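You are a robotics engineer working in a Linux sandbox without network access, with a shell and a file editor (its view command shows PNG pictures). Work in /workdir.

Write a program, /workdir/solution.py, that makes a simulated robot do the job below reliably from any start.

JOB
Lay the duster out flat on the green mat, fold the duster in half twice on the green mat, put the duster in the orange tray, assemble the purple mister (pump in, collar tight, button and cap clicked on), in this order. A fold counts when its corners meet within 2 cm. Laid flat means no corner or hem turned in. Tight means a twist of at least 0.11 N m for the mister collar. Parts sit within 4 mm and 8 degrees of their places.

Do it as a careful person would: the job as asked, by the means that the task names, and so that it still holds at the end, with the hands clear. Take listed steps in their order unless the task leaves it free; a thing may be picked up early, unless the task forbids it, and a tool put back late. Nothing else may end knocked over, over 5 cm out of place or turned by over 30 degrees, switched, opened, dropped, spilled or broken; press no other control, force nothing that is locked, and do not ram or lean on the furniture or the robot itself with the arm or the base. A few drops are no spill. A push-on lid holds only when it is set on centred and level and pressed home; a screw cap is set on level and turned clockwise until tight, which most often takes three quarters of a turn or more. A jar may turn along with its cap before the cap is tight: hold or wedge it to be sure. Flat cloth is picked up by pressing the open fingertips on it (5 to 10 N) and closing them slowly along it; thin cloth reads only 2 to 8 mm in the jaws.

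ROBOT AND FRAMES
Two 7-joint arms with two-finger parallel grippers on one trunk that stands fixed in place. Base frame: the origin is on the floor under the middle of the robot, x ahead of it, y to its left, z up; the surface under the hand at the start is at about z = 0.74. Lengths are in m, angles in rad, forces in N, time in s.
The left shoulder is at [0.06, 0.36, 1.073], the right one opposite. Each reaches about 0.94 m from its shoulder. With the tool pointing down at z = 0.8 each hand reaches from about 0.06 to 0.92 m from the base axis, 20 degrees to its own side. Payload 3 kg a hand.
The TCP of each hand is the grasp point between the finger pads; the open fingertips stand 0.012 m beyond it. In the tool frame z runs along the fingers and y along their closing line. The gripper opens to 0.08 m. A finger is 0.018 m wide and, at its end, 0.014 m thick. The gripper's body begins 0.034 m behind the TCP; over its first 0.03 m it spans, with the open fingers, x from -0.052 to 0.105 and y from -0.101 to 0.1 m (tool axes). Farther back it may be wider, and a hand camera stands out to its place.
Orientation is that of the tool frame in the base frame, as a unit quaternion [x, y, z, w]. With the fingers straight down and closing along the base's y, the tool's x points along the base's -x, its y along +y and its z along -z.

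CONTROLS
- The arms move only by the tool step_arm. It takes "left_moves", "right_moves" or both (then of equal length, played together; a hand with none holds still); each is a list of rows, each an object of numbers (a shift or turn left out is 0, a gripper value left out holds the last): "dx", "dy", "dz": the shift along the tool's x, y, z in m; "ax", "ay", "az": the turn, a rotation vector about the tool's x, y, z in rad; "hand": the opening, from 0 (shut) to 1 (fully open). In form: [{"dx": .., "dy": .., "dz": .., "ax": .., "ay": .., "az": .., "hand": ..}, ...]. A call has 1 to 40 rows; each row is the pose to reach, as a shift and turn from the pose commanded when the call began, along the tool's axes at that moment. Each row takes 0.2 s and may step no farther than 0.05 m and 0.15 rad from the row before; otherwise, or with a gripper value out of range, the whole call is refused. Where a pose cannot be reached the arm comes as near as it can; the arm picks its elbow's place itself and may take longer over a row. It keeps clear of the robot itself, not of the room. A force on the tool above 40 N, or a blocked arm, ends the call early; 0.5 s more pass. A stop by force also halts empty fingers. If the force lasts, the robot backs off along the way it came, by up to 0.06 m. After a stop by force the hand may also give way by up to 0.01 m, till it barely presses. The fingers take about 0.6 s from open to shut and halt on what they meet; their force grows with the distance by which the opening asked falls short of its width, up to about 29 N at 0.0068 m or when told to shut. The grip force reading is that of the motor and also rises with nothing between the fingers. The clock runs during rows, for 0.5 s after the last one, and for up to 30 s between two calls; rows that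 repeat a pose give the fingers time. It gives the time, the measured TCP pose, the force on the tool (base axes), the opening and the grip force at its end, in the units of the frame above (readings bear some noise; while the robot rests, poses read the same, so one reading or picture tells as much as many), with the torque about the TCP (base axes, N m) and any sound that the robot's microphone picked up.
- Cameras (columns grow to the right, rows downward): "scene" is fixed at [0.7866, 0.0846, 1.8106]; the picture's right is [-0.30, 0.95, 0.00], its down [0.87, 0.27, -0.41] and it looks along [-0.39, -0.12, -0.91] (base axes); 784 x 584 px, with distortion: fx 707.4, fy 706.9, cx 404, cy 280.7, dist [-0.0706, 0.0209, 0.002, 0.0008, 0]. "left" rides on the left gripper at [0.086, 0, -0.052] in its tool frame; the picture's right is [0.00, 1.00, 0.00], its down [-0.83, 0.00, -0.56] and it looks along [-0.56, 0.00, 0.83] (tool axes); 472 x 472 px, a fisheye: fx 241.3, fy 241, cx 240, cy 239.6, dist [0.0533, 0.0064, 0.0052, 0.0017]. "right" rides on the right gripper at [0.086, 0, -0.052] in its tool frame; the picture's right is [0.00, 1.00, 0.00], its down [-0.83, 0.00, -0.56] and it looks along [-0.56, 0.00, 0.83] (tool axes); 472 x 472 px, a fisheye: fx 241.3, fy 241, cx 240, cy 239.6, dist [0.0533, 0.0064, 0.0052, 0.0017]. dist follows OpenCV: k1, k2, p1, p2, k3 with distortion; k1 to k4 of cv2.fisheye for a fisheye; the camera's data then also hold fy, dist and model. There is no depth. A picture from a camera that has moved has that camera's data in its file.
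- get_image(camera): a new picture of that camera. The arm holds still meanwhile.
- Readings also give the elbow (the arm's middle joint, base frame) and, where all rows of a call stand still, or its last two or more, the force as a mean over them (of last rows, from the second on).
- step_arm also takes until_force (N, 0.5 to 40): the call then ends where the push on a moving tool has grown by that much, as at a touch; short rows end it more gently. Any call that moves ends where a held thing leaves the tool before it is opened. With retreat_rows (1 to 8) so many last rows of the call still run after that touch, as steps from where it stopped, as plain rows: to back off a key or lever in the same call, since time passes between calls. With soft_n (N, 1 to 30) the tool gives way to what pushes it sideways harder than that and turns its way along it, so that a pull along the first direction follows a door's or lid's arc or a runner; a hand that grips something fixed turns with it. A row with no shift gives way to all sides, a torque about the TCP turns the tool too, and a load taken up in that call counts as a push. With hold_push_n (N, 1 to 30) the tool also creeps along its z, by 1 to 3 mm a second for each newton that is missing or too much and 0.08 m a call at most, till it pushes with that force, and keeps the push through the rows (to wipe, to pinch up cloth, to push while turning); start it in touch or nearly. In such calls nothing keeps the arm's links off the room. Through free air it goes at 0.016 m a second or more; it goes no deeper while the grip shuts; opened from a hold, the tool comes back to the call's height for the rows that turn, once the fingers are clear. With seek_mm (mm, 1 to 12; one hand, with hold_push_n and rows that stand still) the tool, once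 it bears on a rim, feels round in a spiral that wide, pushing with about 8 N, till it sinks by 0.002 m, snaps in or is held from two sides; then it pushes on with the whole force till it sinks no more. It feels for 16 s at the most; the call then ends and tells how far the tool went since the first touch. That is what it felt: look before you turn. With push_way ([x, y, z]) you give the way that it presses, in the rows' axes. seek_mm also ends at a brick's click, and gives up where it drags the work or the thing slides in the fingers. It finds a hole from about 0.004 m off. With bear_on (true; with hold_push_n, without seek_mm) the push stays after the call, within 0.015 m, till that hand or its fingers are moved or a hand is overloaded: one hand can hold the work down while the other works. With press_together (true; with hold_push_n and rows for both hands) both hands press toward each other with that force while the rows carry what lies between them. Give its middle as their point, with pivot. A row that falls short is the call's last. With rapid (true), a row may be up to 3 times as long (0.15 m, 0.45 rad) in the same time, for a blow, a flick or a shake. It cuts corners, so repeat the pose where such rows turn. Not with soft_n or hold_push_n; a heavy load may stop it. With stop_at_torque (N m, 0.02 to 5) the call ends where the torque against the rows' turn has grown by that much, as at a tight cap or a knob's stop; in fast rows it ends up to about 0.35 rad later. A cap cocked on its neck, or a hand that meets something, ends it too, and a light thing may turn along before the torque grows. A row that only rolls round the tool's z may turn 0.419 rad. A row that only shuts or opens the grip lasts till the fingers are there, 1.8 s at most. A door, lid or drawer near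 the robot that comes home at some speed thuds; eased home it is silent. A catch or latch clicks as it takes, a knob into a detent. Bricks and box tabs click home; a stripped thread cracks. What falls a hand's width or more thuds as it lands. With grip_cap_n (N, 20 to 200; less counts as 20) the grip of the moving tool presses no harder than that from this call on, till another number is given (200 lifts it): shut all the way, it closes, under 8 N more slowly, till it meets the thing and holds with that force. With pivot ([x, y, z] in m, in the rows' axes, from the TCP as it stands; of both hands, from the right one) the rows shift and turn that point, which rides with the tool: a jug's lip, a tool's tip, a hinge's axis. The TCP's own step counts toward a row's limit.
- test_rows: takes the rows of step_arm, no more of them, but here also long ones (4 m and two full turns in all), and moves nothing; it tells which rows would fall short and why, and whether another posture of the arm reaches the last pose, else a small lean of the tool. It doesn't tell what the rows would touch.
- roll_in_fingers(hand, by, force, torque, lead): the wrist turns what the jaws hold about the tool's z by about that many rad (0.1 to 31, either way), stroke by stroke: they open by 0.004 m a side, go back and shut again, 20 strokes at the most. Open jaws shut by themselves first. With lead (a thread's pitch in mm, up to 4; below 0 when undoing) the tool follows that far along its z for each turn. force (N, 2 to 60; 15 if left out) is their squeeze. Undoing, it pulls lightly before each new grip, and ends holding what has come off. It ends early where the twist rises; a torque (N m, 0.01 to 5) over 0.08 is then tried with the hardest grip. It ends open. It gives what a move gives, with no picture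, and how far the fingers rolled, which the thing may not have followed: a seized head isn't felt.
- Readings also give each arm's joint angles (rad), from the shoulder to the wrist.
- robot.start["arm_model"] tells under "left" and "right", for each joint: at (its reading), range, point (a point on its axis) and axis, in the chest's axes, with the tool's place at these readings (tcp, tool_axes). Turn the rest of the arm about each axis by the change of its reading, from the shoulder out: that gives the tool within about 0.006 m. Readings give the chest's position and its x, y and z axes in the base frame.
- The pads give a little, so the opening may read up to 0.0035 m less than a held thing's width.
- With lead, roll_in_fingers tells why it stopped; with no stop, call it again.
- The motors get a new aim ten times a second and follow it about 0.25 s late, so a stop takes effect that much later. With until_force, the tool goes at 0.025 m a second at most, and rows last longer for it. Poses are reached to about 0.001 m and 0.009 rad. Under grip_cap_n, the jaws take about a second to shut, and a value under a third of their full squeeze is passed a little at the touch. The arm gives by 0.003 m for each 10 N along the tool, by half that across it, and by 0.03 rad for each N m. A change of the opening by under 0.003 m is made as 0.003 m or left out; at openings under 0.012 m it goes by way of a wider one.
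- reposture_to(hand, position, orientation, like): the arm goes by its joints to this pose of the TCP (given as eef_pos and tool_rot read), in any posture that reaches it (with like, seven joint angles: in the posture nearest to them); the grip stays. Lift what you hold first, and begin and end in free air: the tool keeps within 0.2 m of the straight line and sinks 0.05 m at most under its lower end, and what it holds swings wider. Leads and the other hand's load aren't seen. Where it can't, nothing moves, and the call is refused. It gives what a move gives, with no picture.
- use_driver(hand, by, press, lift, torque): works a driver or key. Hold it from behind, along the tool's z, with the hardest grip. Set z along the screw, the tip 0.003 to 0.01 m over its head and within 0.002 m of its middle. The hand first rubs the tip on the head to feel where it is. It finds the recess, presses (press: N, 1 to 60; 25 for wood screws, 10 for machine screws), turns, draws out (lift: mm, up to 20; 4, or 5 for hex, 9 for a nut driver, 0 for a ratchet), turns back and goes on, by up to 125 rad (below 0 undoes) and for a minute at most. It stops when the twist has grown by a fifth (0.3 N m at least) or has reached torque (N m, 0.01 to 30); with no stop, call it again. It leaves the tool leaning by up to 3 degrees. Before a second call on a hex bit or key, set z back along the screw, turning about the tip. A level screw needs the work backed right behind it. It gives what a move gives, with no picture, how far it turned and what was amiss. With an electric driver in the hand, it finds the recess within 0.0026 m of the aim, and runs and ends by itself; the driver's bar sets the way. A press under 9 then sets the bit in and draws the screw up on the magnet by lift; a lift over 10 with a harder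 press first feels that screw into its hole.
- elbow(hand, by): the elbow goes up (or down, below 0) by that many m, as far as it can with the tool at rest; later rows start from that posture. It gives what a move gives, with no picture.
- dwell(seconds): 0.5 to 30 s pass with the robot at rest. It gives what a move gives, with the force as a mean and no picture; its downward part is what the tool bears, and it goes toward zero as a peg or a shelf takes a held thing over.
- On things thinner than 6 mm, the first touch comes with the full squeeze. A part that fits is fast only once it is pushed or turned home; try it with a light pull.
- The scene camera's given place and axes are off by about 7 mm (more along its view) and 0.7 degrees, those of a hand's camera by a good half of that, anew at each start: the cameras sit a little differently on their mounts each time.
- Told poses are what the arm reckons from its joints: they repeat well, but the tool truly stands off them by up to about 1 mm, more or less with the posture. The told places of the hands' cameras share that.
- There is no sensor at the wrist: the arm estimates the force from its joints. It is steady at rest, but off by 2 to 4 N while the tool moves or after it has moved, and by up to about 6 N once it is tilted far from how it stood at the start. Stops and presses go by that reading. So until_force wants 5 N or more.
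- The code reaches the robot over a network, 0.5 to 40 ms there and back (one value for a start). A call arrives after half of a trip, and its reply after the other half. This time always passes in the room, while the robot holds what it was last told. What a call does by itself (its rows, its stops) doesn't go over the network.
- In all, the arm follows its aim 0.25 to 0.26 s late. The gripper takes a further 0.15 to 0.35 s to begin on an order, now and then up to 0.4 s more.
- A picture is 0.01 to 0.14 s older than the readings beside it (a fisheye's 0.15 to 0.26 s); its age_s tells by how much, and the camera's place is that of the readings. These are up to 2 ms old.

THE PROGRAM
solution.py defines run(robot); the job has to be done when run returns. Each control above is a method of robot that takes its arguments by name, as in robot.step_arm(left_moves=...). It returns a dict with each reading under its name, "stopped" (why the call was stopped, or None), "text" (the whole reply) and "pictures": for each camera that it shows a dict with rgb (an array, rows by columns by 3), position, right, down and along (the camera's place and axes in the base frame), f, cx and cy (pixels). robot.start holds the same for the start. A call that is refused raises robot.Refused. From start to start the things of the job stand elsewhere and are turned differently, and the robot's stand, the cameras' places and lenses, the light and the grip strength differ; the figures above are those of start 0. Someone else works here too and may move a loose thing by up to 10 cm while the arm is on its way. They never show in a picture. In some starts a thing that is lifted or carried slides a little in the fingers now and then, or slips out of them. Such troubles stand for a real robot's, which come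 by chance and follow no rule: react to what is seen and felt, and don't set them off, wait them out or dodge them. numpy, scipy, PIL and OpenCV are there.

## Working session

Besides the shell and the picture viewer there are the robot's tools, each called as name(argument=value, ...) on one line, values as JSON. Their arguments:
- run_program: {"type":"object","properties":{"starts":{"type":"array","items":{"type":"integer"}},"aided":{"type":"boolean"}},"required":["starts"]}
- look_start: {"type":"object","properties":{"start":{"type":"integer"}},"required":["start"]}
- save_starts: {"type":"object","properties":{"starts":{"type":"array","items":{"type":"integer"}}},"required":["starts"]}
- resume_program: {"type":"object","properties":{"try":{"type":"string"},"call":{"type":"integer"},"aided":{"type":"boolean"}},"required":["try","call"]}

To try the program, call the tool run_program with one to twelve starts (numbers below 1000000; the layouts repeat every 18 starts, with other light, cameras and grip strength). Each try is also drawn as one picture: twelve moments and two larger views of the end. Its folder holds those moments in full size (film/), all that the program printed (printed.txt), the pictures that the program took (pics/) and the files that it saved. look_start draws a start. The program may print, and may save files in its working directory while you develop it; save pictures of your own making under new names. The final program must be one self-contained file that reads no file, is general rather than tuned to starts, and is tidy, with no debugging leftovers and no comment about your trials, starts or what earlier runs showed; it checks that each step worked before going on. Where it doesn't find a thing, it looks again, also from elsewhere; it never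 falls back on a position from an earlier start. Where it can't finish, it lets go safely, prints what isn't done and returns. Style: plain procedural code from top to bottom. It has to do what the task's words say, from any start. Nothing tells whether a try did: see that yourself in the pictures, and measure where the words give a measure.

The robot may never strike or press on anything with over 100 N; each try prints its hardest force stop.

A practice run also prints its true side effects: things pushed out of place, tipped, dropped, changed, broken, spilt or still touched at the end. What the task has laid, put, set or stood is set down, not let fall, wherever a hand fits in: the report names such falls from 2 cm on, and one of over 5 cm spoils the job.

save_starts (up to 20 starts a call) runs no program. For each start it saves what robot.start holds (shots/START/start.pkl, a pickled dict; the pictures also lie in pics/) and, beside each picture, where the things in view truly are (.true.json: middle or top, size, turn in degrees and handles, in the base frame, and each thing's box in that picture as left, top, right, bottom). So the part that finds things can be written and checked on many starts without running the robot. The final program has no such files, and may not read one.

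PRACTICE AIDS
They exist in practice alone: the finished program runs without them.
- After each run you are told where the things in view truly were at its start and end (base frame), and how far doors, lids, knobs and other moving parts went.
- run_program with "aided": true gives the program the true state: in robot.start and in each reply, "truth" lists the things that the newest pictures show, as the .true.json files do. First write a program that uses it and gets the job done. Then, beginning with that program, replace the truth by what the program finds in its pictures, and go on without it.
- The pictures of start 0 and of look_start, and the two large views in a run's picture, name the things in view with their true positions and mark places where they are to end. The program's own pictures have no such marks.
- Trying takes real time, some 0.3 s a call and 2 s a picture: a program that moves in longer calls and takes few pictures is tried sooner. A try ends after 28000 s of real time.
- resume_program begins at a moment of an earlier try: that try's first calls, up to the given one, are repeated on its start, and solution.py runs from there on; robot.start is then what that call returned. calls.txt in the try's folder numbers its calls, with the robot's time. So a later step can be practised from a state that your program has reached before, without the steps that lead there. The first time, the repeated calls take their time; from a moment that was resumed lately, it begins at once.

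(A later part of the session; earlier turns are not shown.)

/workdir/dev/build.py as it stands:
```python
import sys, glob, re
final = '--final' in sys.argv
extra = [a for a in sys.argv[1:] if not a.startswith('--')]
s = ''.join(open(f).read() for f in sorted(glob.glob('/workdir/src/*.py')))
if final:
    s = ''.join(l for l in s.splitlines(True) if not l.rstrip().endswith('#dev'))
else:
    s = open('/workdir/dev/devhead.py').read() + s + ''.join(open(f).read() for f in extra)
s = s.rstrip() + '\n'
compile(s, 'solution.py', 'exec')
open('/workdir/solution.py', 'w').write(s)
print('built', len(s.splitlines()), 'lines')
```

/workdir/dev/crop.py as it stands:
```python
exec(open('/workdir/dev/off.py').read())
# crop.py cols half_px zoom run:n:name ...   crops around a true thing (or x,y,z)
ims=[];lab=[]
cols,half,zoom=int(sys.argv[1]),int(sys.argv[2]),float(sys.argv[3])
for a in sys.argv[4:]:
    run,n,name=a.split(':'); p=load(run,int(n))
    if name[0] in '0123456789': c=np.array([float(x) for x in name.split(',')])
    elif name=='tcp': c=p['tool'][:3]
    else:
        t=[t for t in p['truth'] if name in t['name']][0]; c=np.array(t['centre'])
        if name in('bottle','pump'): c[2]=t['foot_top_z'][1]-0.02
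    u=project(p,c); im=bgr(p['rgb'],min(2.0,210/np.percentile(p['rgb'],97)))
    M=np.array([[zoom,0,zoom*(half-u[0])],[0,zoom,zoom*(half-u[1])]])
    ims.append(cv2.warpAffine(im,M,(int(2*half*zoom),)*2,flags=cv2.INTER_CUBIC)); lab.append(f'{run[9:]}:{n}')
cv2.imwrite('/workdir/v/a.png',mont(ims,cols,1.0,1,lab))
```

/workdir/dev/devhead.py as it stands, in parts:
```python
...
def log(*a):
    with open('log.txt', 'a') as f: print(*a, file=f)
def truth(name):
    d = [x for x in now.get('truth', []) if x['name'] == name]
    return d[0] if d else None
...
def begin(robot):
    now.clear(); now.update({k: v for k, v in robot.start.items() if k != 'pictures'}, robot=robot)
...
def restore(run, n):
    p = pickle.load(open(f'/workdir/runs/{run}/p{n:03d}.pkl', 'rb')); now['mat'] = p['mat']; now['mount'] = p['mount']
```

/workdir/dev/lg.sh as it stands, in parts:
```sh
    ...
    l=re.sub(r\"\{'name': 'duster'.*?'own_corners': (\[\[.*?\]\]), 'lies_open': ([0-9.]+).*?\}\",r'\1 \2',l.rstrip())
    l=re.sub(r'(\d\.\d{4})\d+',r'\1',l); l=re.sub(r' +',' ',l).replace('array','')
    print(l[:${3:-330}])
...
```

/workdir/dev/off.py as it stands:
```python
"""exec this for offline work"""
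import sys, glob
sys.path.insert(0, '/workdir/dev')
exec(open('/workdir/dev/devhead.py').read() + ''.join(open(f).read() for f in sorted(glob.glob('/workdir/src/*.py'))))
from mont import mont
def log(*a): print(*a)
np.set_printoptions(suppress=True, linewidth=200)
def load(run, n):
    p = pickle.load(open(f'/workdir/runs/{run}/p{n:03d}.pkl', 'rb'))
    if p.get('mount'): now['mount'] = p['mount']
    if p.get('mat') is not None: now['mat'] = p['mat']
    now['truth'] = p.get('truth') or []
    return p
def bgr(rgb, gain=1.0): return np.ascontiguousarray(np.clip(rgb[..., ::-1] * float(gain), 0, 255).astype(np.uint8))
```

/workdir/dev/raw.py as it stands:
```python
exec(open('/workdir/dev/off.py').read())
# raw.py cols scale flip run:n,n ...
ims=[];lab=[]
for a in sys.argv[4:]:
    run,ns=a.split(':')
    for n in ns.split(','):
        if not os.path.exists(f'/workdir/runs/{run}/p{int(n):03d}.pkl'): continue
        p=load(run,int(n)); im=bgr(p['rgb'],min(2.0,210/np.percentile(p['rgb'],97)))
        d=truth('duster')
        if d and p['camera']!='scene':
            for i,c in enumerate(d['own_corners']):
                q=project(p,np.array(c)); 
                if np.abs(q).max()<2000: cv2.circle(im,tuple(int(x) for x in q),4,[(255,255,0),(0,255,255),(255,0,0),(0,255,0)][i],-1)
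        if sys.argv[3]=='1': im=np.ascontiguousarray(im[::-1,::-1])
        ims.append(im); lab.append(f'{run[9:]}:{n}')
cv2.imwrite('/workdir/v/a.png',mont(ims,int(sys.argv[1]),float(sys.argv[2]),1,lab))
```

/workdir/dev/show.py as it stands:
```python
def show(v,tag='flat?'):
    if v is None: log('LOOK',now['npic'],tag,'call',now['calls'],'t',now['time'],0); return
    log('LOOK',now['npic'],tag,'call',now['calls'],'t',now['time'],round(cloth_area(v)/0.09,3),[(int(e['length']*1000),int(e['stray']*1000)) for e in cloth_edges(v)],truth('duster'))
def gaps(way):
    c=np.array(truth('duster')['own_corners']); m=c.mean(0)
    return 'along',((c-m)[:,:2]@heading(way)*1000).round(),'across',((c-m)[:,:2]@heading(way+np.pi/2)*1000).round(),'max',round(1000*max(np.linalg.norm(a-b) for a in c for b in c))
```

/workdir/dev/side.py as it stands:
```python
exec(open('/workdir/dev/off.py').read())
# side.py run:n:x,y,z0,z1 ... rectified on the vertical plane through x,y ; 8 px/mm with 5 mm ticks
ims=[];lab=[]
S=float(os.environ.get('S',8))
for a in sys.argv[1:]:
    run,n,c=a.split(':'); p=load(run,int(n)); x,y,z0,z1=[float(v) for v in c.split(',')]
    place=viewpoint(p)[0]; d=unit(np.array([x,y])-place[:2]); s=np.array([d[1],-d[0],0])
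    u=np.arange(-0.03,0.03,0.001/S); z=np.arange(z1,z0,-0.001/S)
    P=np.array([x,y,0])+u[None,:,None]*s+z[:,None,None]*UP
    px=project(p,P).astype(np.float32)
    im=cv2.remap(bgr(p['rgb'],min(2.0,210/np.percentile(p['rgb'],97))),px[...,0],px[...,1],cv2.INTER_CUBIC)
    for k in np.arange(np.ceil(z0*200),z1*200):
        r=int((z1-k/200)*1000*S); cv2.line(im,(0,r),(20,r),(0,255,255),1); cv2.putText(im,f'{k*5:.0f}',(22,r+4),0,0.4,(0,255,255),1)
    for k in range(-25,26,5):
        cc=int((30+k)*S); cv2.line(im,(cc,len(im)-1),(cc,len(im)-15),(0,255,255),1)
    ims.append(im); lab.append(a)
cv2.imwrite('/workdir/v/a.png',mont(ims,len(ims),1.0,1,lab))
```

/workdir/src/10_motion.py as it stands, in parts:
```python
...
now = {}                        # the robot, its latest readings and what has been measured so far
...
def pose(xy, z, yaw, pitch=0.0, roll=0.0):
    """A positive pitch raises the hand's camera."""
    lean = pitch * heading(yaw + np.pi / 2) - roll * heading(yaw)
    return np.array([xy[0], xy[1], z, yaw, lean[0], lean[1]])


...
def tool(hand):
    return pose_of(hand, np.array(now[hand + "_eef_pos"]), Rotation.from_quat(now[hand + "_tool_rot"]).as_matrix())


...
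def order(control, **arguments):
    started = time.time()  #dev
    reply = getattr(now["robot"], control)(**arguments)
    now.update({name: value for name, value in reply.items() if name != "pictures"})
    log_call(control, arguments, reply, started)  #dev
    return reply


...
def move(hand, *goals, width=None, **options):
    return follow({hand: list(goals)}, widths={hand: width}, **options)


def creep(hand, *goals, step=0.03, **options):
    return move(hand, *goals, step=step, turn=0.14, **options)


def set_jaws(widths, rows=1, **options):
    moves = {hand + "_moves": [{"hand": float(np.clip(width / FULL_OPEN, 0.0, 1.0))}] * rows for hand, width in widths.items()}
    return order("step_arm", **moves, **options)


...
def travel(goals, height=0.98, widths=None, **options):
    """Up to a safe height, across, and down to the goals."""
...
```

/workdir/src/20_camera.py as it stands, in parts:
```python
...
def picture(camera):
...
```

View /workdir/v/a.png

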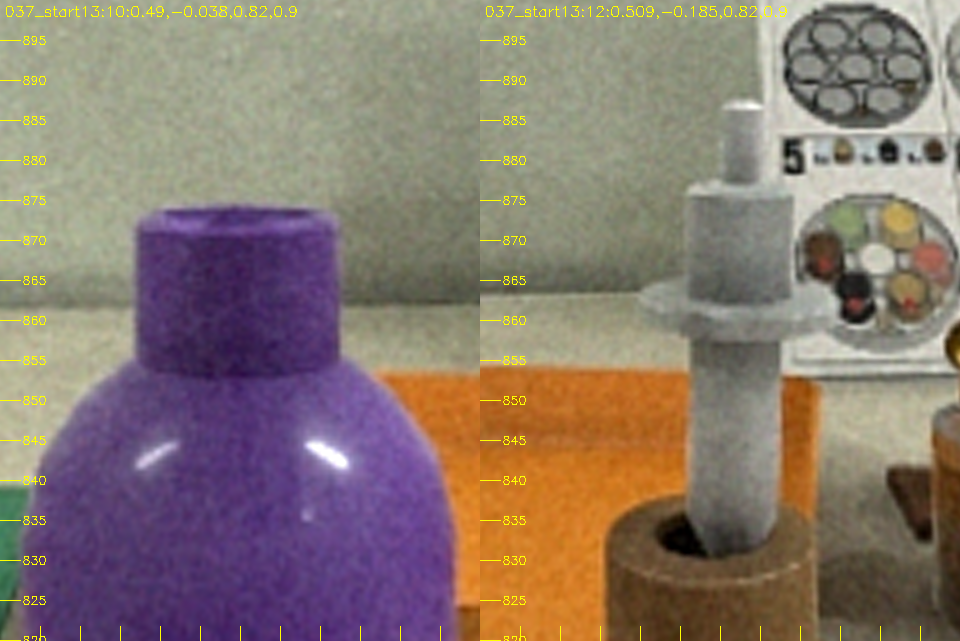

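```bash
cd /workdir
cat > dev/m2.py <<'E'
def tell(tag):
    picture('right')
    log(tag, now['calls'], 'p%d'%now['npic'], [(t['name'][-6:], t['centre'], t['yaw'], t['tilt'], t['foot_top_z']) for t in now['truth'] if t['name'].startswith(('mister','spray'))])
def run(robot):
    begin(robot); restore('037_start13',9)
    b=np.array([0.49,-0.038]); p=np.array([0.509,-0.185]); c=np.array([0.384,-0.057])
    H='right'
    travel({H:pose(p,0.93,0.0)},widths={H:0.035}); creep(H,pose(p,0.877,0.0),rest=1); tell('at pump')
    set_jaws({H:0.0},grip_cap_n=20); tell('gripped')
    creep(H,pose(p,1.03,0.0),rest=1); tell('lifted')
    creep(H,pose(b,1.03,0.0),rest=1); tell('over')
    creep(H,pose(b,0.98,0.0),until_force=5); tell('tube in')
    creep(H,pose(b,0.88,0.0),until_force=6); tell('down')
    set_jaws({H:0.035}); creep(H,pose(b,0.96,0.0),rest=1); tell('pump in')
    travel({H:pose(c,0.83,0.0)},widths={H:0.05},rest=1); tell('over collar')
    creep(H,pose(c,0.757,0.0),rest=1); tell('at collar')
    set_jaws({H:0.0},grip_cap_n=20); tell('gripped')
    creep(H,pose(c,0.94,0.0),pose(b,0.94,0.0),rest=1); tell('over')
    log('CALL',now['calls'])
    creep(H,pose(b,0.86,0.0),until_force=6); tell('down')
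    order('roll_in_fingers',hand=H,by=12.0,force=20,torque=0.2,lead=3.0); log(now['text'][-700:]); tell('rolled')
E
cat dev/show.py dev/m2.py > dev/x.py; python3 dev/build.py dev/x.py
```

```text
built 1060 lines
```

resume_program(try="037_start13", call=37, aided=true)

```text
start 13: the program ran to its end; ended at 124 s after 31 calls; force stops 0; side effects: none; picture: runs/038_start13/film.png
truly, at the start (base frame, m): duster middle [0.596, 0.2, 0.763], its own corners [[0.551, 0.163, 0.744], [0.524, 0.226, 0.766], [0.673, 0.2, 0.744], [0.639, 0.179, 0.745]], 19% lying open; green mat top [0.575, 0.218, 0.743], turned 90.0 degrees; duster tray top [0.701, -0.115, 0.744], turned -99.0 degrees; mister pump middle [0.509, -0.185, 0.817], turned -90.0 degrees; mister collar middle [0.384, -0.057, 0.752], turned -127.0 degrees; spray button middle [0.562, -0.187, 0.748], turned 91.0 degrees; mister cap middle [0.363, -0.181, 0.754], turned 67.0 degrees; spice spoon middle [0.736, -0.28, 0.779], turned -90.0 degrees; cumin pot middle [0.665, -0.275, 0.767], turned 90.0 degrees; coriander pot middle [0.585, -0.275, 0.767], turned 90.0 degrees; spice spoon middle [0.736, -0.35, 0.779], turned -90.0 degrees; chilli pot middle [0.585, -0.357, 0.767], turned 90.0 degrees; orange tray middle [0.701, -0.115, 0.757], turned -99.0 degrees; spoon rest middle [0.735, -0.315, 0.753], turned -90.0 degrees; salt pot middle [0.505, -0.275, 0.767], turned 90.0 degrees; pepper pot middle [0.505, -0.357, 0.767], turned 90.0 degrees
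truly, at the end (base frame, m): duster middle [0.596, 0.2, 0.763], its own corners [[0.551, 0.163, 0.744], [0.524, 0.226, 0.766], [0.673, 0.2, 0.744], [0.639, 0.179, 0.745]], 19% lying open; green mat top [0.575, 0.218, 0.743], turned 90.0 degrees; duster tray top [0.701, -0.115, 0.744], turned -99.0 degrees; mister pump middle [0.492, -0.038, 0.83], turned -28.0 degrees; mister collar middle [0.491, -0.038, 0.875], turned -94.0 degrees; spray button middle [0.562, -0.187, 0.748], turned 91.0 degrees; mister cap middle [0.363, -0.181, 0.754], turned 67.0 degrees; mister bottle middle [0.491, -0.038, 0.81], turned -28.0 degrees; mister board middle [0.476, -0.1, 0.786], turned -90.0 degrees; orange tray middle [0.701, -0.115, 0.757], turned -99.0 degrees; salt pot middle [0.505, -0.275, 0.767], turned 90.0 degrees; turmeric pot middle [0.425, -0.275, 0.767], turned 90.0 degrees; coriander pot middle [0.585, -0.275, 0.767], turned 90.0 degrees; cumin pot middle [0.665, -0.275, 0.767], turned 90.0 degrees; brown carton back bottom flap middle [0.446, 0.67, 0.751], turned to 0.0 degrees (shut 90.0, open 0.0); pepper pot middle [0.505, -0.357, 0.767], turned 90.0 degrees
truly, parts that move: brown carton back bottom flap turns from 90 (shut) to 0 (open) degrees: 0 at the start, 0 to 0 on the way, 0 at the end; brown carton right bottom flap turns from 90 (shut) to 0 (open) degrees: -0 at the start, -0 to -0 on the way, -0 at the end; brown carton back wall turns from 90 (shut) to 0 (open) degrees: 178 at the start, 178 to 178 on the way, 178 at the end; brown carton right wall turns from 90 (shut) to 0 (open) degrees: 2 at the start, 2 to 2 on the way, 2 at the end; brown carton front bottom flap turns from 90 (shut) to 0 (open) degrees: 0 at the start, 0 to 0 on the way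, 0 at the end; brown carton back top flap turns from 90 (shut) to 0 (open) degrees: 0 at the start, 0 to 0 on the way, 0 at the end; brown carton left bottom flap turns from 90 (shut) to 0 (open) degrees: 0 at the start, 0 to 0 on the way, 0 at the end
```

```bash
cd /workdir; cat > dev/ml.sh <<'E'
#!/bin/bash
# ml.sh run [from-line] : compact log incl. calls
tail -n +${2:-1} runs/$1/log.txt | grep -v ' image ' | python3 -c "
import sys,re
for l in sys.stdin:
    l=l.rstrip()
    l=re.sub(r' J\[.*?\]','',l); l=re.sub(r'\(\d+s\) ','',l); l=re.sub(r'(\d\.\d{4})\d+',r'\1',l); l=re.sub(r' +',' ',l).replace('array','').replace(', ',',')
    l=re.sub(r\"\('(bottle|board| board|button|er cap)'.*?\),?\",'',l) if '${ALL}'=='' else l
    l=re.sub(r'chest .*?\]\]','',l)
    print(l[:${3:-260}])
"
E
chmod +x dev/ml.sh; dev/ml.sh 038_start13 1 420
```

```text
#1 t=42.4 reposture_to n0 {'hand': 'right','position': [0.509,-0.185,0.98],'like': [0.3719,-0.0705,-0.0003,2.4079,2.8294e-05,0.8042,0.3716],'orientation': [0.0,1.0,0.0,0.0]} R [0.5088,-0.1849,0.9801] [0.0,-0.0,-0.0] F[2.4,-0.2,1.6] w0.08
#2 t=43.7 n1 R [0.5089,-0.1845,0.9297] [-0.0,0.01,0.0] F[0.6,-0.5,-0.7] w0.0347
#3 t=44.8 n3 R [0.5097,-0.1858,0.8771] [-0.0,-0.0,-0.01] F[-0.2,-1.2,2.3] w0.0347
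at pump 4 p1 [('r pump',[0.509,-0.185,0.817],-90.0,2,[0.748,0.886]),('collar',[0.384,-0.057,0.752],-127.0,0,[0.74,0.765]),]
#5 t=46.7 n1 {'grip_cap_n': 20} R [0.5097,-0.1859,0.8771] [-0.0,-0.0,-0.01] F[-0.3,-1.3,2.5] w0.0121
gripped 6 p2 [('r pump',[0.509,-0.184,0.817],-90.0,2,[0.748,0.886]),('collar',[0.384,-0.057,0.752],-127.0,0,[0.74,0.765]),]
#7 t=48.7 n7 R [0.5085,-0.1851,1.03] [0.0,0.0,0.0] F[1.3,-0.7,-1.0] w0.0121
lifted 8 p3 [('r pump',[0.508,-0.183,0.97],-90.0,2,[0.901,1.039]),('collar',[0.384,-0.057,0.752],-127.0,0,[0.74,0.765]),]
#9 t=50.4 n6 R [0.4901,-0.0379,1.0295] [0.0,-0.0,0.0] F[0.2,-1.6,0.0] w0.0121
over 10 p4 [('r pump',[0.489,-0.036,0.97],-90.0,1,[0.9,1.039]),('collar',[0.384,-0.057,0.752],-127.0,0,[0.74,0.765]),]
#11 t=52.9 n2 {'until_force': 5} R [0.4904,-0.0376,0.9804] [0.0,-0.0,0.0] F[-0.9,0.0,1.4] w0.0121
tube in 12 p5 [('r pump',[0.489,-0.036,0.92],-90.0,1,[0.851,0.99]),('collar',[0.384,-0.057,0.752],-127.0,0,[0.74,0.765]),]
#13 t=57.4 n4 {'until_force': 6} R [0.4904,-0.0376,0.8899] [0.0,-0.0,0.0] F[-0.2,0.2,0.8] w0.0121 | stopped in row 4 (right hand): the force on the tool changed by as much as was asked; the commanded pose now lies on the row's line,as far along as the tool got
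down 14 p6 [('r pump',[0.489,-0.038,0.83],-90.0,0,[0.761,0.899]),('collar',[0.384,-0.057,0.752],-127.0,0,[0.74,0.765]),]
#15 t=58.6 n1 R [0.4903,-0.0377,0.8899] [0.0,-0.0,0.0] F[-0.2,0.1,0.7] w0.0351
#16 t=59.9 n4 R [0.4893,-0.0385,0.9604] [-0.01,0.01,-0.01] F[1.3,-0.7,-0.8] w0.0351
pump in 17 p7 [('r pump',[0.489,-0.038,0.83],-90.0,0,[0.761,0.899]),('collar',[0.384,-0.057,0.752],-127.0,0,[0.74,0.765]),]
#18 t=60.6 n1 R [0.4893,-0.0389,0.9803] [-0.01,0.01,-0.01] F[1.1,1.3,-0.7] w0.0351
#19 t=61.8 reposture_to n0 {'hand': 'right','position': [0.384,-0.057,0.98],'like': [0.7495,-0.1802,0.0026,2.5313,0.0006,0.7903,0.7516],'orientation': [0.0,1.0,0.0,0.0]} R [0.3842,-0.0573,0.9798] [0.0,0.0,-0.0] F[1.2,-0.4,-0.8] w0.0351
#20 t=63.0 n3 R [0.3828,-0.0566,0.8301] [0.0,0.0,-0.0] F[0.6,0.2,1.6] w0.0499
over collar 21 p8 [('r pump',[0.489,-0.038,0.83],-90.0,0,[0.761,0.899]),('collar',[0.384,-0.057,0.752],-127.0,0,[0.74,0.765]),]
#22 t=64.3 n4 R [0.3844,-0.0576,0.7567] [0.0,0.0,-0.0] F[-0.8,-1.8,0.3] w0.0499
at collar 23 p9 [('r pump',[0.489,-0.038,0.83],-90.0,0,[0.761,0.899]),('collar',[0.384,-0.057,0.752],-127.0,0,[0.74,0.765]),]
#24 t=66.0 n1 {'grip_cap_n': 20} R [0.3843,-0.0575,0.7569] [0.0,0.0,-0.0] F[-0.6,-1.9,-0.3] w0.0316
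gripped 25 p10 [('r pump',[0.489,-0.038,0.83],-90.0,0,[0.761,0.899]),('collar',[0.384,-0.057,0.753],-127.0,0,[0.74,0.765]),]
#26 t=69.0 n12 R [0.4906,-0.0379,0.9398] [-0.01,0.0,0.0] F[0.7,-0.2,-0.7] w0.0316
over 27 p11 [('r pump',[0.489,-0.038,0.83],-90.0,0,[0.761,0.899]),('collar',[0.49,-0.038,0.936],-127.0,0,[0.923,0.948]),]
CALL 27
#28 t=72.2 n3 {'until_force': 6} R [0.4914,-0.0389,0.8824] [0.0,0.0,0.0] F[0.8,-0.6,-0.5] w0.0316 | stopped in row 3 (right hand): the force on the tool changed by as much as was asked; the commanded pose now lies on the row's line,as far along as the tool got
down 29 p12 [('r pump',[0.49,-0.038,0.83],-90.0,0,[0.761,0.899]),('collar',[0.49,-0.039,0.878],-127.0,0,[0.865,0.891]),]
#30 t=123.7 roll_in_fingers n0 {'hand': 'right','by': 12.0,'force': 20,'torque': 0.2,'lead': 3.0} R [0.4907,-0.0382,0.8803] [0.57,-0.0,0.0] F[0.5,-0.8,-1.4] w0.0488 | fingers rolled: 12.008 strokes: 5
orce: [0.09,-0.23,1.21]
left_torque: [0.09,0.07,-0.02]
left_gripper_width: 0.08
left_finger_force: 0.0
left_joint angles: [-0.648,-0.333,-0.038,2.403,-0.01,1.073,-0.679]
left_elbow: [0.038,0.3471,1.399]
right_eef_pos: [0.4907,-0.0382,0.8803]
right_tool_rot: [-0.28,0.96,-0.002,-0.001]
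right_force: [0.5,-0.8,-1.4]
right_mean force: [0.51,-0.77,-1.41]
right_torque: [0.09,-0.02,-0.12]
right_gripper_width: 0.0488
right_finger_force: 0.0
right_joint angles: [0.445,0.274,0.194,2.264,-0.096,0.614,0.143]
right_elbow: [0.2009,-0.275,1.355]
chest position: [-0.0,0.0,1.0729]

fingers rolled: 12.008
strokes: 5
rolled 31 p13 [('r pump',[0.492,-0.038,0.83],-28.0,0,[0.761,0.899]),('collar',[0.491,-0.038,0.875],-94.0,0,[0.862,0.887]),]
```

```bash
cd /workdir; cat > dev/tell.py <<'E'
def tell(tag, names=('bottle','collar','pump'), cam='right'):
    picture(cam)
    log(tag, now['calls'], 'p%d'%now['npic'], 'T', now['right_torque'], [(t['name'][-3:], t['centre'], t['yaw'], t['tilt']) for t in now.get('truth',[]) if t['name'].startswith(('mister','spray')) and t['name'].split()[-1] in names])
E
cat > dev/m3.py <<'E'
def run(robot):
    begin(robot); restore('037_start13',9)
    b=np.array([0.49,-0.038]); H='right'
    for stroke in range(2):
        if stroke:
            set_jaws({H:0.05})
        z=tool(H)[2]
        move(H,pose(b,z,3.6),turn=0.3,rest=1); 
        if stroke: set_jaws({H:0.0})
        else: creep(H,pose(b,0.86,3.6),until_force=6)
        tell('down')
        for k in range(6):
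            order('step_arm',right_moves=[{'az':0.2*(i+1)} for i in range(4)],hold_push_n=15,stop_at_torque=0.15,bear_on=True)
            tell('turned')
            if now['stopped']: break
E
cat dev/tell.py dev/m3.py > dev/x.py; python3 dev/build.py dev/x.py; sed -n '60,70p' runs/038_start13/calls.txt | cut -c1-150
```

```text
built 1051 lines
60 64.3 s get_image
61 66.0 s step_arm
62 66.0 s get_image
63 69.0 s step_arm
64 69.0 s get_image
65 72.2 s step_arm
66 72.2 s get_image
67 123.7 s roll_in_fingers
68 123.8 s get_image
```

resume_program(try="038_start13", call=64, aided=true)

```text
start 13: the program ran to its end; ended at 100 s after 33 calls; force stops 0; side effects: ms collar is still touched; picture: runs/039_start13/film.png
truly, at the start (base frame, m): duster middle [0.596, 0.2, 0.763], its own corners [[0.551, 0.163, 0.744], [0.524, 0.226, 0.766], [0.673, 0.2, 0.744], [0.639, 0.179, 0.745]], 19% lying open; green mat top [0.575, 0.218, 0.743], turned 90.0 degrees; duster tray top [0.701, -0.115, 0.744], turned -99.0 degrees; mister pump middle [0.509, -0.185, 0.817], turned -90.0 degrees; mister collar middle [0.384, -0.057, 0.752], turned -127.0 degrees; spray button middle [0.562, -0.187, 0.748], turned 91.0 degrees; mister cap middle [0.363, -0.181, 0.754], turned 67.0 degrees; spice spoon middle [0.736, -0.28, 0.779], turned -90.0 degrees; cumin pot middle [0.665, -0.275, 0.767], turned 90.0 degrees; coriander pot middle [0.585, -0.275, 0.767], turned 90.0 degrees; spice spoon middle [0.736, -0.35, 0.779], turned -90.0 degrees; chilli pot middle [0.585, -0.357, 0.767], turned 90.0 degrees; orange tray middle [0.701, -0.115, 0.757], turned -99.0 degrees; spoon rest middle [0.735, -0.315, 0.753], turned -90.0 degrees; salt pot middle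 [0.505, -0.275, 0.767], turned 90.0 degrees; pepper pot middle [0.505, -0.357, 0.767], turned 90.0 degrees
truly, at the end (base frame, m): duster middle [0.596, 0.2, 0.763], its own corners [[0.551, 0.163, 0.744], [0.524, 0.226, 0.766], [0.673, 0.2, 0.744], [0.639, 0.179, 0.745]], 19% lying open; green mat top [0.575, 0.218, 0.743], turned 90.0 degrees; duster tray top [0.701, -0.115, 0.744], turned -99.0 degrees; mister pump middle [0.491, -0.037, 0.83], turned -87.0 degrees; mister collar middle [0.491, -0.037, 0.874], turned -60.0 degrees; spray button middle [0.562, -0.187, 0.748], turned 91.0 degrees; mister cap middle [0.363, -0.181, 0.754], turned 67.0 degrees; mister bottle middle [0.491, -0.037, 0.81], turned -87.0 degrees; mister board middle [0.475, -0.099, 0.786], turned -90.0 degrees; orange tray middle [0.701, -0.115, 0.757], turned -99.0 degrees; salt pot middle [0.505, -0.275, 0.767], turned 90.0 degrees; turmeric pot middle [0.425, -0.275, 0.767], turned 90.0 degrees; coriander pot middle [0.585, -0.275, 0.767], turned 90.0 degrees; cumin pot middle [0.665, -0.275, 0.767], turned 90.0 degrees; brown carton back bottom flap middle [0.446, 0.67, 0.751], turned to 0.0 degrees (shut 90.0, open 0.0); pepper pot middle [0.505, -0.357, 0.767], turned 90.0 degrees
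truly, parts that move: brown carton back bottom flap turns from 90 (shut) to 0 (open) degrees: 0 at the start, 0 to 0 on the way, 0 at the end; brown carton right bottom flap turns from 90 (shut) to 0 (open) degrees: -0 at the start, -0 to -0 on the way, -0 at the end; brown carton back wall turns from 90 (shut) to 0 (open) degrees: 178 at the start, 178 to 178 on the way, 178 at the end; brown carton right wall turns from 90 (shut) to 0 (open) degrees: 2 at the start, 2 to 2 on the way, 2 at the end
```

```bash
cd /workdir; dev/ml.sh 039_start13 1 330
```

```text
#1 t=71.5 n10 R [0.4905,-0.0378,0.9394] [2.76,-0.01,0.0] F[-0.3,0.4,-0.5] w0.0316
#2 t=73.0 n4 R [0.4902,-0.0386,0.9402] [3.61,0.0,-0.0] F[0.7,0.2,0.9] w0.0316
#3 t=75.8 n3 {'until_force': 6} R [0.4901,-0.0381,0.8915] [3.61,0.0,-0.0] F[1.0,-1.4,0.0] w0.0316 | stopped in row 3 (right hand): the force on the tool changed by as much as was asked; the commanded pose now lies on the row's line,as far along as the tool got
down 4 p1 T [0.27,-0.04,0.19] [('ump',[0.49,-0.038,0.83],-90.0,0),('lar',[0.491,-0.037,0.887],80.0,2),('tle',[0.49,-0.038,0.81],-90.0,0)]
#5 t=77.1 n4 {'hold_push_n': 15,'stop_at_torque': 0.15,'bear_on': True} R [0.4904,-0.0373,0.882] [2.8,-0.0,-0.0] F[-2.3,-0.6,12.3] w0.0316
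turned 6 p2 T [0.05,-0.08,0.09] [('ump',[0.49,-0.038,0.83],-94.0,1),('lar',[0.492,-0.038,0.878],33.0,1),('tle',[0.49,-0.037,0.811],-94.0,1)]
#7 t=78.7 n4 {'hold_push_n': 15,'stop_at_torque': 0.15,'bear_on': True} R [0.4901,-0.0364,0.8813] [2.14,-0.0,-0.0] F[-0.6,1.9,1.7] w0.0316 | stopped in row 4 (right hand): the torque grew by the amount asked; the commanded pose is now the measured one
turned 8 p3 T [0.0,0.15,0.09] [('ump',[0.49,-0.037,0.83],-91.0,1),('lar',[0.491,-0.037,0.878],-5.0,1),('tle',[0.49,-0.037,0.811],-91.0,1)]
#9 t=80.8 n4 {'hold_push_n': 15,'stop_at_torque': 0.15,'bear_on': True} R [0.4909,-0.0355,0.8807] [1.34,0.01,-0.01] F[1.4,-0.4,1.7] w0.0316 | stopped in row 4 (right hand): the torque grew by the amount asked; the commanded pose is now the measured one
turned 10 p4 T [0.18,0.12,0.14] [('ump',[0.49,-0.037,0.83],-93.0,0),('lar',[0.491,-0.036,0.877],-51.0,0),('tle',[0.491,-0.037,0.811],-92.0,0)]
#11 t=82.2 n4 {'hold_push_n': 15,'stop_at_torque': 0.15,'bear_on': True} R [0.4924,-0.0353,0.8801] [0.54,0.01,-0.02] F[-0.4,-1.2,14.6] w0.0316
turned 12 p5 T [-0.19,-0.02,0.04] [('ump',[0.49,-0.036,0.83],-93.0,1),('lar',[0.492,-0.036,0.877],-97.0,1),('tle',[0.491,-0.036,0.811],-93.0,1)]
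#13 t=83.8 n4 {'hold_push_n': 15,'stop_at_torque': 0.15,'bear_on': True} R [0.492,-0.0354,0.8798] [-0.13,0.0,-0.01] F[-0.2,-1.0,-0.1] w0.0316 | stopped in row 4 (right hand): the torque grew by the amount asked; the commanded pose is now the measured one
turned 14 p6 T [0.15,0.0,-0.01] [('ump',[0.49,-0.036,0.83],-91.0,1),('lar',[0.491,-0.035,0.877],-135.0,1),('tle',[0.491,-0.036,0.811],-91.0,1)]
#15 t=84.8 n4 {'hold_push_n': 15,'stop_at_torque': 0.15,'bear_on': True} R [0.4926,-0.0352,0.8797] [-0.34,-0.0,-0.01] F[0.1,0.6,1.9] w0.0316 | stopped in row 3 (right hand): the torque grew by the amount asked; the commanded pose is now the measured one
turned 16 p7 T [-0.03,0.16,0.09] [('ump',[0.49,-0.036,0.83],-85.0,1),('lar',[0.492,-0.035,0.877],-147.0,1),('tle',[0.491,-0.036,0.811],-85.0,1)]
#17 t=85.8 n1 R [0.4923,-0.0356,0.8793] [-0.34,-0.0,-0.01] F[0.8,1.1,-0.7] w0.0495
#18 t=88.3 n10 R [0.491,-0.0373,0.8795] [2.48,0.0,-0.0] F[0.8,0.2,-0.7] w0.0495
#19 t=89.8 n5 R [0.4903,-0.0373,0.8786] [3.6,-0.01,-0.0] F[0.6,-0.2,0.4] w0.0495
#20 t=91.5 n1 R [0.4903,-0.0372,0.8786] [3.6,-0.0,-0.0] F[0.6,-0.3,0.5] w0.032
down 21 p8 T [-0.06,0.03,0.12] [('ump',[0.49,-0.038,0.83],-85.0,0),('lar',[0.49,-0.038,0.876],-147.0,0),('tle',[0.49,-0.038,0.81],-84.0,0)]
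#22 t=92.9 n4 {'hold_push_n': 15,'stop_at_torque': 0.15,'bear_on': True} R [0.4915,-0.037,0.8778] [2.79,-0.0,-0.01] F[-1.4,-1.6,13.6] w0.032
turned 23 p9 T [-0.11,0.25,0.21] [('ump',[0.491,-0.037,0.83],-86.0,0),('lar',[0.491,-0.037,0.876],167.0,0),('tle',[0.491,-0.037,0.81],-86.0,0)]
#24 t=94.2 n4 {'hold_push_n': 15,'stop_at_torque': 0.15,'bear_on': True} R [0.4914,-0.0374,0.8772] [2.0,0.01,-0.01] F[-2.7,-2.7,15.5] w0.032
turned 25 p10 T [0.07,0.26,0.25] [('ump',[0.491,-0.037,0.83],-87.0,0),('lar',[0.491,-0.037,0.875],122.0,0),('tle',[0.491,-0.037,0.81],-86.0,0)]
#26 t=95.5 n4 {'hold_push_n': 15,'stop_at_torque': 0.15,'bear_on': True} R [0.4913,-0.0366,0.8767] [1.19,0.0,-0.0] F[-2.2,-1.7,14.7] w0.0316
turned 27 p11 T [0.03,0.0,0.09] [('ump',[0.491,-0.036,0.83],-87.0,1),('lar',[0.492,-0.036,0.875],77.0,1),('tle',[0.491,-0.036,0.81],-87.0,1)]
#28 t=97.1 n4 {'hold_push_n': 15,'stop_at_torque': 0.15,'bear_on': True} R [0.4911,-0.0367,0.8762] [0.4,0.0,-0.01] F[-3.6,-2.2,13.2] w0.0316
turned 29 p12 T [0.08,-0.3,0.17] [('ump',[0.491,-0.036,0.83],-87.0,1),('lar',[0.492,-0.036,0.875],31.0,1),('tle',[0.491,-0.037,0.81],-87.0,1)]
#30 t=98.4 n4 {'hold_push_n': 15,'stop_at_torque': 0.15,'bear_on': True} R [0.491,-0.0372,0.8754] [-0.4,0.0,-0.01] F[-2.1,-1.2,14.4] w0.0316
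turned 31 p13 T [0.14,0.01,0.3] [('ump',[0.491,-0.037,0.83],-87.0,0),('lar',[0.492,-0.037,0.874],-14.0,0),('tle',[0.491,-0.037,0.81],-87.0,0)]
#32 t=99.8 n4 {'hold_push_n': 15,'stop_at_torque': 0.15,'bear_on': True} R [0.4908,-0.0367,0.8749] [-1.2,0.0,-0.0] F[0.0,-0.8,14.4] w0.0316
turned 33 p14 T [-0.01,0.22,0.12] [('ump',[0.491,-0.037,0.83],-87.0,0),('lar',[0.491,-0.037,0.874],-60.0,0),('tle',[0.491,-0.037,0.81],-87.0,0)]
```

```bash
cd /workdir; cat > dev/m4.py <<'E'
def rel():
    picture('right'); c,b=truth('mister collar'),truth('mister bottle')
    return (c['yaw'],b['yaw'],(c['yaw']-b['yaw'])%360,c['foot_top_z'],b['centre'][:2],truth('mister board')['yaw'] if truth('mister board') else None)
def run(robot):
    begin(robot); restore('037_start13',9)
    b=np.array([0.4905,-0.0375]); H='right'
    for press in (3,3,6,10,15,20,28):
        set_jaws({H:0.05})
        z=tool(H)[2]
        move(H,pose(b,0.877,3.6),turn=0.3,rest=1); set_jaws({H:0.0})
        T=[]
        for k in range(10):
            order('step_arm',right_moves=[{'az':0.17*(i+1)} for i in range(3)],hold_push_n=press,bear_on=True)
            T.append((now['right_torque'][2],now['right_force'][2],tool(H)[2]))
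            if k%3==0 or now['stopped']: log('   ',k,rel(),now['stopped'], [l for l in now['text'].split('\n') if 'sound' in l or 'hear' in l])
        T=np.array(T); log('PRESS',press,T[:,0],T[:,0].mean().round(3),T[:,1].mean().round(1),T[:,2].round(4))
E
cat dev/tell.py dev/m4.py > dev/x.py; python3 dev/build.py dev/x.py; tail -2 runs/039_start13/calls.txt
```

```text
built 1052 lines
96 99.8 s step_arm
97 99.8 s get_image
```

resume_program(try="039_start13", call=97, aided=true)

```text
start 13: the program ran to its end; ended at 233 s after 126 calls; force stops 0; side effects: ms collar is still touched; picture: runs/040_start13/film.png
truly, at the start (base frame, m): duster middle [0.596, 0.2, 0.763], its own corners [[0.551, 0.163, 0.744], [0.524, 0.226, 0.766], [0.673, 0.2, 0.744], [0.639, 0.179, 0.745]], 19% lying open; green mat top [0.575, 0.218, 0.743], turned 90.0 degrees; duster tray top [0.701, -0.115, 0.744], turned -99.0 degrees; mister pump middle [0.509, -0.185, 0.817], turned -90.0 degrees; mister collar middle [0.384, -0.057, 0.752], turned -127.0 degrees; spray button middle [0.562, -0.187, 0.748], turned 91.0 degrees; mister cap middle [0.363, -0.181, 0.754], turned 67.0 degrees; spice spoon middle [0.736, -0.28, 0.779], turned -90.0 degrees; cumin pot middle [0.665, -0.275, 0.767], turned 90.0 degrees; coriander pot middle [0.585, -0.275, 0.767], turned 90.0 degrees; spice spoon middle [0.736, -0.35, 0.779], turned -90.0 degrees; chilli pot middle [0.585, -0.357, 0.767], turned 90.0 degrees; orange tray middle [0.701, -0.115, 0.757], turned -99.0 degrees; spoon rest middle [0.735, -0.315, 0.753], turned -90.0 degrees; salt pot middle [0.505, -0.275, 0.767], turned 90.0 degrees; pepper pot middle [0.505, -0.357, 0.767], turned 90.0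 degrees
truly, at the end (base frame, m): duster middle [0.596, 0.2, 0.763], its own corners [[0.551, 0.163, 0.744], [0.524, 0.226, 0.766], [0.673, 0.2, 0.744], [0.639, 0.179, 0.745]], 19% lying open; green mat top [0.575, 0.218, 0.743], turned 90.0 degrees; duster tray top [0.701, -0.115, 0.744], turned -99.0 degrees; mister pump middle [0.491, -0.035, 0.83], turned 100.0 degrees; mister collar middle [0.492, -0.034, 0.872], turned -125.0 degrees; spray button middle [0.562, -0.187, 0.748], turned 91.0 degrees; mister cap middle [0.363, -0.181, 0.754], turned 67.0 degrees; mister bottle middle [0.492, -0.035, 0.811], turned 103.0 degrees; mister board middle [0.477, -0.098, 0.786], turned -91.0 degrees; orange tray middle [0.701, -0.115, 0.757], turned -99.0 degrees; salt pot middle [0.505, -0.275, 0.767], turned 90.0 degrees; turmeric pot middle [0.425, -0.275, 0.767], turned 90.0 degrees; coriander pot middle [0.585, -0.275, 0.767], turned 90.0 degrees; cumin pot middle [0.665, -0.275, 0.767], turned 90.0 degrees; brown carton back bottom flap middle [0.446, 0.67, 0.751], turned to 0.0 degrees (shut 90.0, open 0.0); pepper pot middle [0.505, -0.357, 0.767], turned 90.0 degrees
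truly, parts that move: brown carton back bottom flap turns from 90 (shut) to 0 (open) degrees: 0 at the start, 0 to 0 on the way, 0 at the end; brown carton right bottom flap turns from 90 (shut) to 0 (open) degrees: -0 at the start, -0 to -0 on the way, -0 at the end
```

```bash
cd /workdir; grep -v '^#' runs/040_start13/log.txt | tr -s ' ' | sed 's/None \[\]//' | cut -c1-200; grep '^#' runs/040_start13/log.txt | grep '|' | cut -d'|' -f2 | sort | uniq -c
```

```text
 0 (18.0, -84.0, 102.0, [0.862, 0.887], [0.49, -0.037], -90.0) 
 3 (-70.0, -85.0, 15.0, [0.861, 0.886], [0.491, -0.037], -90.0) 
 6 (-158.0, -92.0, 294.0, [0.861, 0.886], [0.491, -0.037], -90.0) 
 9 (114.0, -93.0, 207.0, [0.86, 0.885], [0.491, -0.038], -90.0) 
PRESS 3 [0.08 0.09 0.16 0.07 0.14 0.08 0.06 0.17 0.16 0.11] 0.112 2.2 [0.8768 0.8766 0.8766 0.8763 0.8761 0.8758 0.8755 0.8753 0.8751 0.8749]
 0 (85.0, -97.0, 182.0, [0.86, 0.885], [0.49, -0.037], -90.0) 
 3 (-3.0, -146.0, 143.0, [0.859, 0.884], [0.491, -0.038], -90.0) 
 6 (-90.0, 127.0, 143.0, [0.859, 0.885], [0.491, -0.038], -90.0) 
 9 (-178.0, 40.0, 142.0, [0.859, 0.885], [0.491, -0.037], -90.0) 
PRESS 3 [-0.05 0.11 0.21 0.16 0.12 0.06 0.19 0.27 0.24 0.15] 0.146 2.9 [0.8769 0.8767 0.8764 0.8763 0.8763 0.8763 0.8763 0.876 0.876 0.876 ]
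 0 (162.0, 19.0, 143.0, [0.859, 0.884], [0.491, -0.037], -90.0) 
 3 (74.0, -67.0, 141.0, [0.859, 0.884], [0.492, -0.038], -90.0) 
 6 (-13.0, -154.0, 141.0, [0.859, 0.884], [0.492, -0.037], -90.0) 
 9 (-101.0, 118.0, 141.0, [0.859, 0.884], [0.491, -0.037], -90.0) 
PRESS 6 [ 0.08 0.03 -0.05 0.24 0. 0.09 0.1 0.25 0.05 -0.18] 0.061 5.3 [0.8759 0.8759 0.8756 0.8756 0.8759 0.8759 0.8758 0.8758 0.8758 0.8757]
 0 (-128.0, 92.0, 140.0, [0.859, 0.884], [0.492, -0.037], -90.0) 
 3 (146.0, 6.0, 140.0, [0.859, 0.884], [0.492, -0.037], -90.0) 
 6 (59.0, -80.0, 139.0, [0.859, 0.884], [0.492, -0.037], -90.0) 
 9 (-28.0, -167.0, 139.0, [0.859, 0.884], [0.491, -0.037], -90.0) 
PRESS 10 [0.2 0.3 0.22 0.18 0.11 0.05 0.15 0.2 0.2 0.05] 0.166 9.8 [0.876 0.8758 0.8757 0.8755 0.8752 0.8751 0.8752 0.8751 0.8752 0.8752]
 0 (-51.0, 170.0, 139.0, [0.859, 0.884], [0.492, -0.037], -90.0) 
 3 (-130.0, 91.0, 139.0, [0.859, 0.884], [0.491, -0.036], -90.0) 
 6 (142.0, 5.0, 137.0, [0.859, 0.885], [0.492, -0.036], -90.0) 
 9 (55.0, -82.0, 137.0, [0.859, 0.884], [0.492, -0.037], -90.0) 
PRESS 15 [0.41 0.36 0.29 0.18 0.22 0.27 0.32 0.3 0.1 0.27] 0.272 13.8 [0.8749 0.873 0.8726 0.8726 0.8726 0.8727 0.8726 0.8726 0.8726 0.8725]
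 0 (35.0, -102.0, 137.0, [0.859, 0.885], [0.492, -0.036], -90.0) 
 3 (-42.0, -178.0, 136.0, [0.859, 0.884], [0.492, -0.036], -91.0) 
 6 (-129.0, 95.0, 136.0, [0.859, 0.885], [0.493, -0.036], -91.0) 
 9 (143.0, 8.0, 135.0, [0.859, 0.884], [0.493, -0.036], -91.0) 
PRESS 20 [0.42 0.35 0.22 0.2 0.53 0.18 0.16 0.36 0.25 0.24] 0.291 19.4 [0.8751 0.875 0.8749 0.8727 0.8727 0.873 0.8729 0.8728 0.8727 0.8727]
 0 (127.0, -8.0, 135.0, [0.859, 0.884], [0.493, -0.036], -91.0) 
 3 (46.0, -87.0, 133.0, [0.859, 0.884], [0.494, -0.037], -91.0) 
 6 (-39.0, -172.0, 133.0, [0.859, 0.884], [0.492, -0.037], -91.0) 
 9 (-125.0, 103.0, 132.0, [0.859, 0.885], [0.492, -0.035], -91.0) 
PRESS 28 [0.33 0.47 0.49 0.52 0.27 0.25 0.31 0.39 0.35 0.45] 0.383 26.9 [0.8731 0.8723 0.8719 0.8717 0.8718 0.872 0.8722 0.8721 0.8724 0.8727]
```

```bash
cd /workdir
tail -1 runs/040_start13/calls.txt; ls shots | head -30 | tr '\n' ' '; python3 - <<'E'
import json,glob,numpy as np
for s in range(18):
    T={}
    for f in glob.glob(f'/workdir/shots/{s}/**/*.true.json',recursive=True):
        d=json.load(open(f)); d=d if isinstance(d,list) else d.get('things',d)
        for t in d: T[t['name']]=t
    b=np.array(T['mister bottle']['centre'])
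    o=lambda n:(np.round((np.array(T[n]['centre'])-b*[1,1,0])*1000).astype(int).tolist(),int(T[n]['yaw']),T[n]['tilt']) if n in T else None
    print(s,b[:2],'collar',o('mister collar'),'button',o('spray button'),'cap',o('mister cap'),'tray',o('orange tray')[:2])
E
```

```text
223 232.7 s get_image
0 1 10 11 12 13 14 15 16 17 2 3 4 5 6 7 8 9 Traceback (most recent call last):
  File "<stdin>", line 9, in <module>
TypeError: 'NoneType' object is not subscriptable
```

```bash
cd /workdir; python3 - <<'E'
import json,glob,numpy as np
for s in range(18):
    T={}
    for f in glob.glob(f'/workdir/shots/{s}/**/*.true.json',recursive=True):
        d=json.load(open(f)); d=d if isinstance(d,list) else d.get('things',d)
        for t in d: T[t['name']]=t
    b=np.array(T['mister bottle']['centre'])
    o=lambda n:' '.join(map(str,(*np.round((np.array(T[n].get('centre',T[n].get('top')))-b*[1,1,0])*1000).astype(int).tolist(),'y%d'%T[n]['yaw'],'t%s'%T[n].get('tilt')))) if n in T else None
    print(s,b[:2],'| collar',o('mister collar'),'| button',o('spray button'),'| cap',o('mister cap'),'| tray',o('duster tray'))
E
```

```text
0 [ 0.44  -0.188] | collar -72 -66 760 y-96 t0 | button -87 3 756 y-23 t0 | cap -36 -149 762 y-43 t90 | tray 200 -77 744 y-94 tNone
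1 [ 0.44  -0.188] | collar -48 -77 760 y-23 t0 | button -101 -17 748 y-176 t0 | cap -116 -85 754 y90 t90 | tray 223 -72 744 y-87 tNone
2 [ 0.49  -0.138] | collar -73 -178 757 y-159 t21 | button -120 -66 748 y92 t0 | cap -117 10 754 y116 t90 | tray 237 -84 744 y-92 tNone
3 [ 0.44  -0.138] | collar -1 -72 760 y63 t0 | button -112 -52 748 y148 t0 | cap -116 -131 755 y111 t90 | tray 224 -77 744 y-89 tNoneTraceback (most recent call last):
  File "<stdin>", line 7, in <module>
KeyError: 'mister bottle'
```

```bash
cd /workdir; python3 - <<'E'
import json,glob,numpy as np
M={0:(.525,.068),1:(.525,.068),2:(.575,.118),3:(.525,.118),8:(.525,.118),16:(.525,.118),4:(.525,.168),5:(.575,.168),12:(.575,.168),6:(.475,.068),7:(.525,.218),9:(.625,.118),10:(.625,.168),11:(.625,.068),13:(.575,.218),14:(.675,.118),15:(.575,.018),17:(.675,.168)}
for s in range(4,18):
    T={}
    for f in glob.glob(f'/workdir/shots/{s}/**/*.true.json',recursive=True):
        d=json.load(open(f)); d=d if isinstance(d,list) else d.get('things',d)
        for t in d: T[t['name']]=t
    b=np.r_[np.array(M[s])+[-.085,-.256],0]
    o=lambda n:' '.join(map(str,(*np.round((np.array(T[n].get('centre',T[n].get('top')))-b*[1,1,0])*1000).astype(int).tolist(),'y%d'%T[n]['yaw'],'t%s'%T[n].get('tilt')))) if n in T else None
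    print(s,b[:2].round(3),'| collar',o('mister collar'),'| button',o('spray button'),'| cap',o('mister cap'),'| tray',o('duster tray'))
E
```

```text
4 [ 0.44  -0.088] | collar -47 -175 758 y-137 t26 | button -55 -100 756 y-134 t0 | cap -81 -26 762 y-37 t90 | tray 197 -76 744 y-96 tNone
5 [ 0.49  -0.088] | collar -50 -103 760 y-100 t0 | button -117 -176 748 y-21 t0 | cap -84 -20 762 y-100 t90 | tray 242 -65 744 y-79 tNone
6 [ 0.39  -0.188] | collar -40 -138 760 y-174 t0 | button 10 -86 756 y136 t0 | cap -56 -28 762 y87 t90 | tray 233 -74 744 y-93 tNone
7 [ 0.44  -0.038] | collar 1 -76 760 y-69 t0 | button -114 -3 748 y-82 t0 | cap 54 -76 762 y-152 t90 | tray 239 -69 744 y-81 tNone
8 [ 0.44  -0.138] | collar -83 -44 760 y-15 t0 | button -112 -170 748 y-17 t0 | cap -18 -91 762 y-38 t90 | tray 231 -75 744 y-87 tNone
9 [ 0.54  -0.138] | collar -118 39 752 y136 t0 | button -81 -83 756 y178 t0 | cap -32 -167 762 y-110 t90 | tray 226 -71 744 y-81 tNone
10 [ 0.54  -0.088] | collar -81 -144 760 y168 t0 | button -50 -99 756 y165 t0 | cap -82 18 762 y-25 t90 | tray 202 -87 744 y-91 tNone
11 [ 0.54  -0.188] | collar 49 -60 760 y13 t0 | button -122 16 748 y-174 t0 | cap -32 -185 757 y-98 t180 | tray 196 -66 744 y-91 tNone
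12 [ 0.49  -0.088] | collar -117 -169 752 y34 t0 | button -63 -179 748 y54 t0 | cap 26 -76 762 y81 t90 | tray 265 -76 744 y-93 tNone
13 [ 0.49  -0.038] | collar -106 -19 752 y-127 t0 | button 72 -149 748 y91 t90 | cap -127 -143 754 y67 t90 | tray 211 -77 744 y-99 tNone
14 [ 0.59  -0.138] | collar -132 -122 752 y-27 t0 | button -21 -162 756 y-96 t0 | cap -60 -43 762 y-118 t90 | tray 199 -79 744 y-90 tNone
15 [ 0.49  -0.238] | collar -73 18 760 y165 t0 | button 80 -113 748 y91 t90 | cap -102 -189 755 y-100 t90 | tray 195 -62 744 y-90 tNone
16 [ 0.44  -0.138] | collar -81 -31 760 y-74 t0 | button -29 -92 756 y-62 t0 | cap -84 -194 755 y-98 t90 | tray 217 -75 744 y-86 tNone
17 [ 0.59  -0.088] | collar -70 0 760 y137 t0 | button -126 -146 748 y146 t0 | cap -39 -118 762 y-91 t90 | tray 224 -74 744 y-84 tNone
```

```bash
cd /workdir; python3 dev/raw.py 3 1.0 0 038_start13:3,5,6,10,11,13
```

```text
(no output)
```

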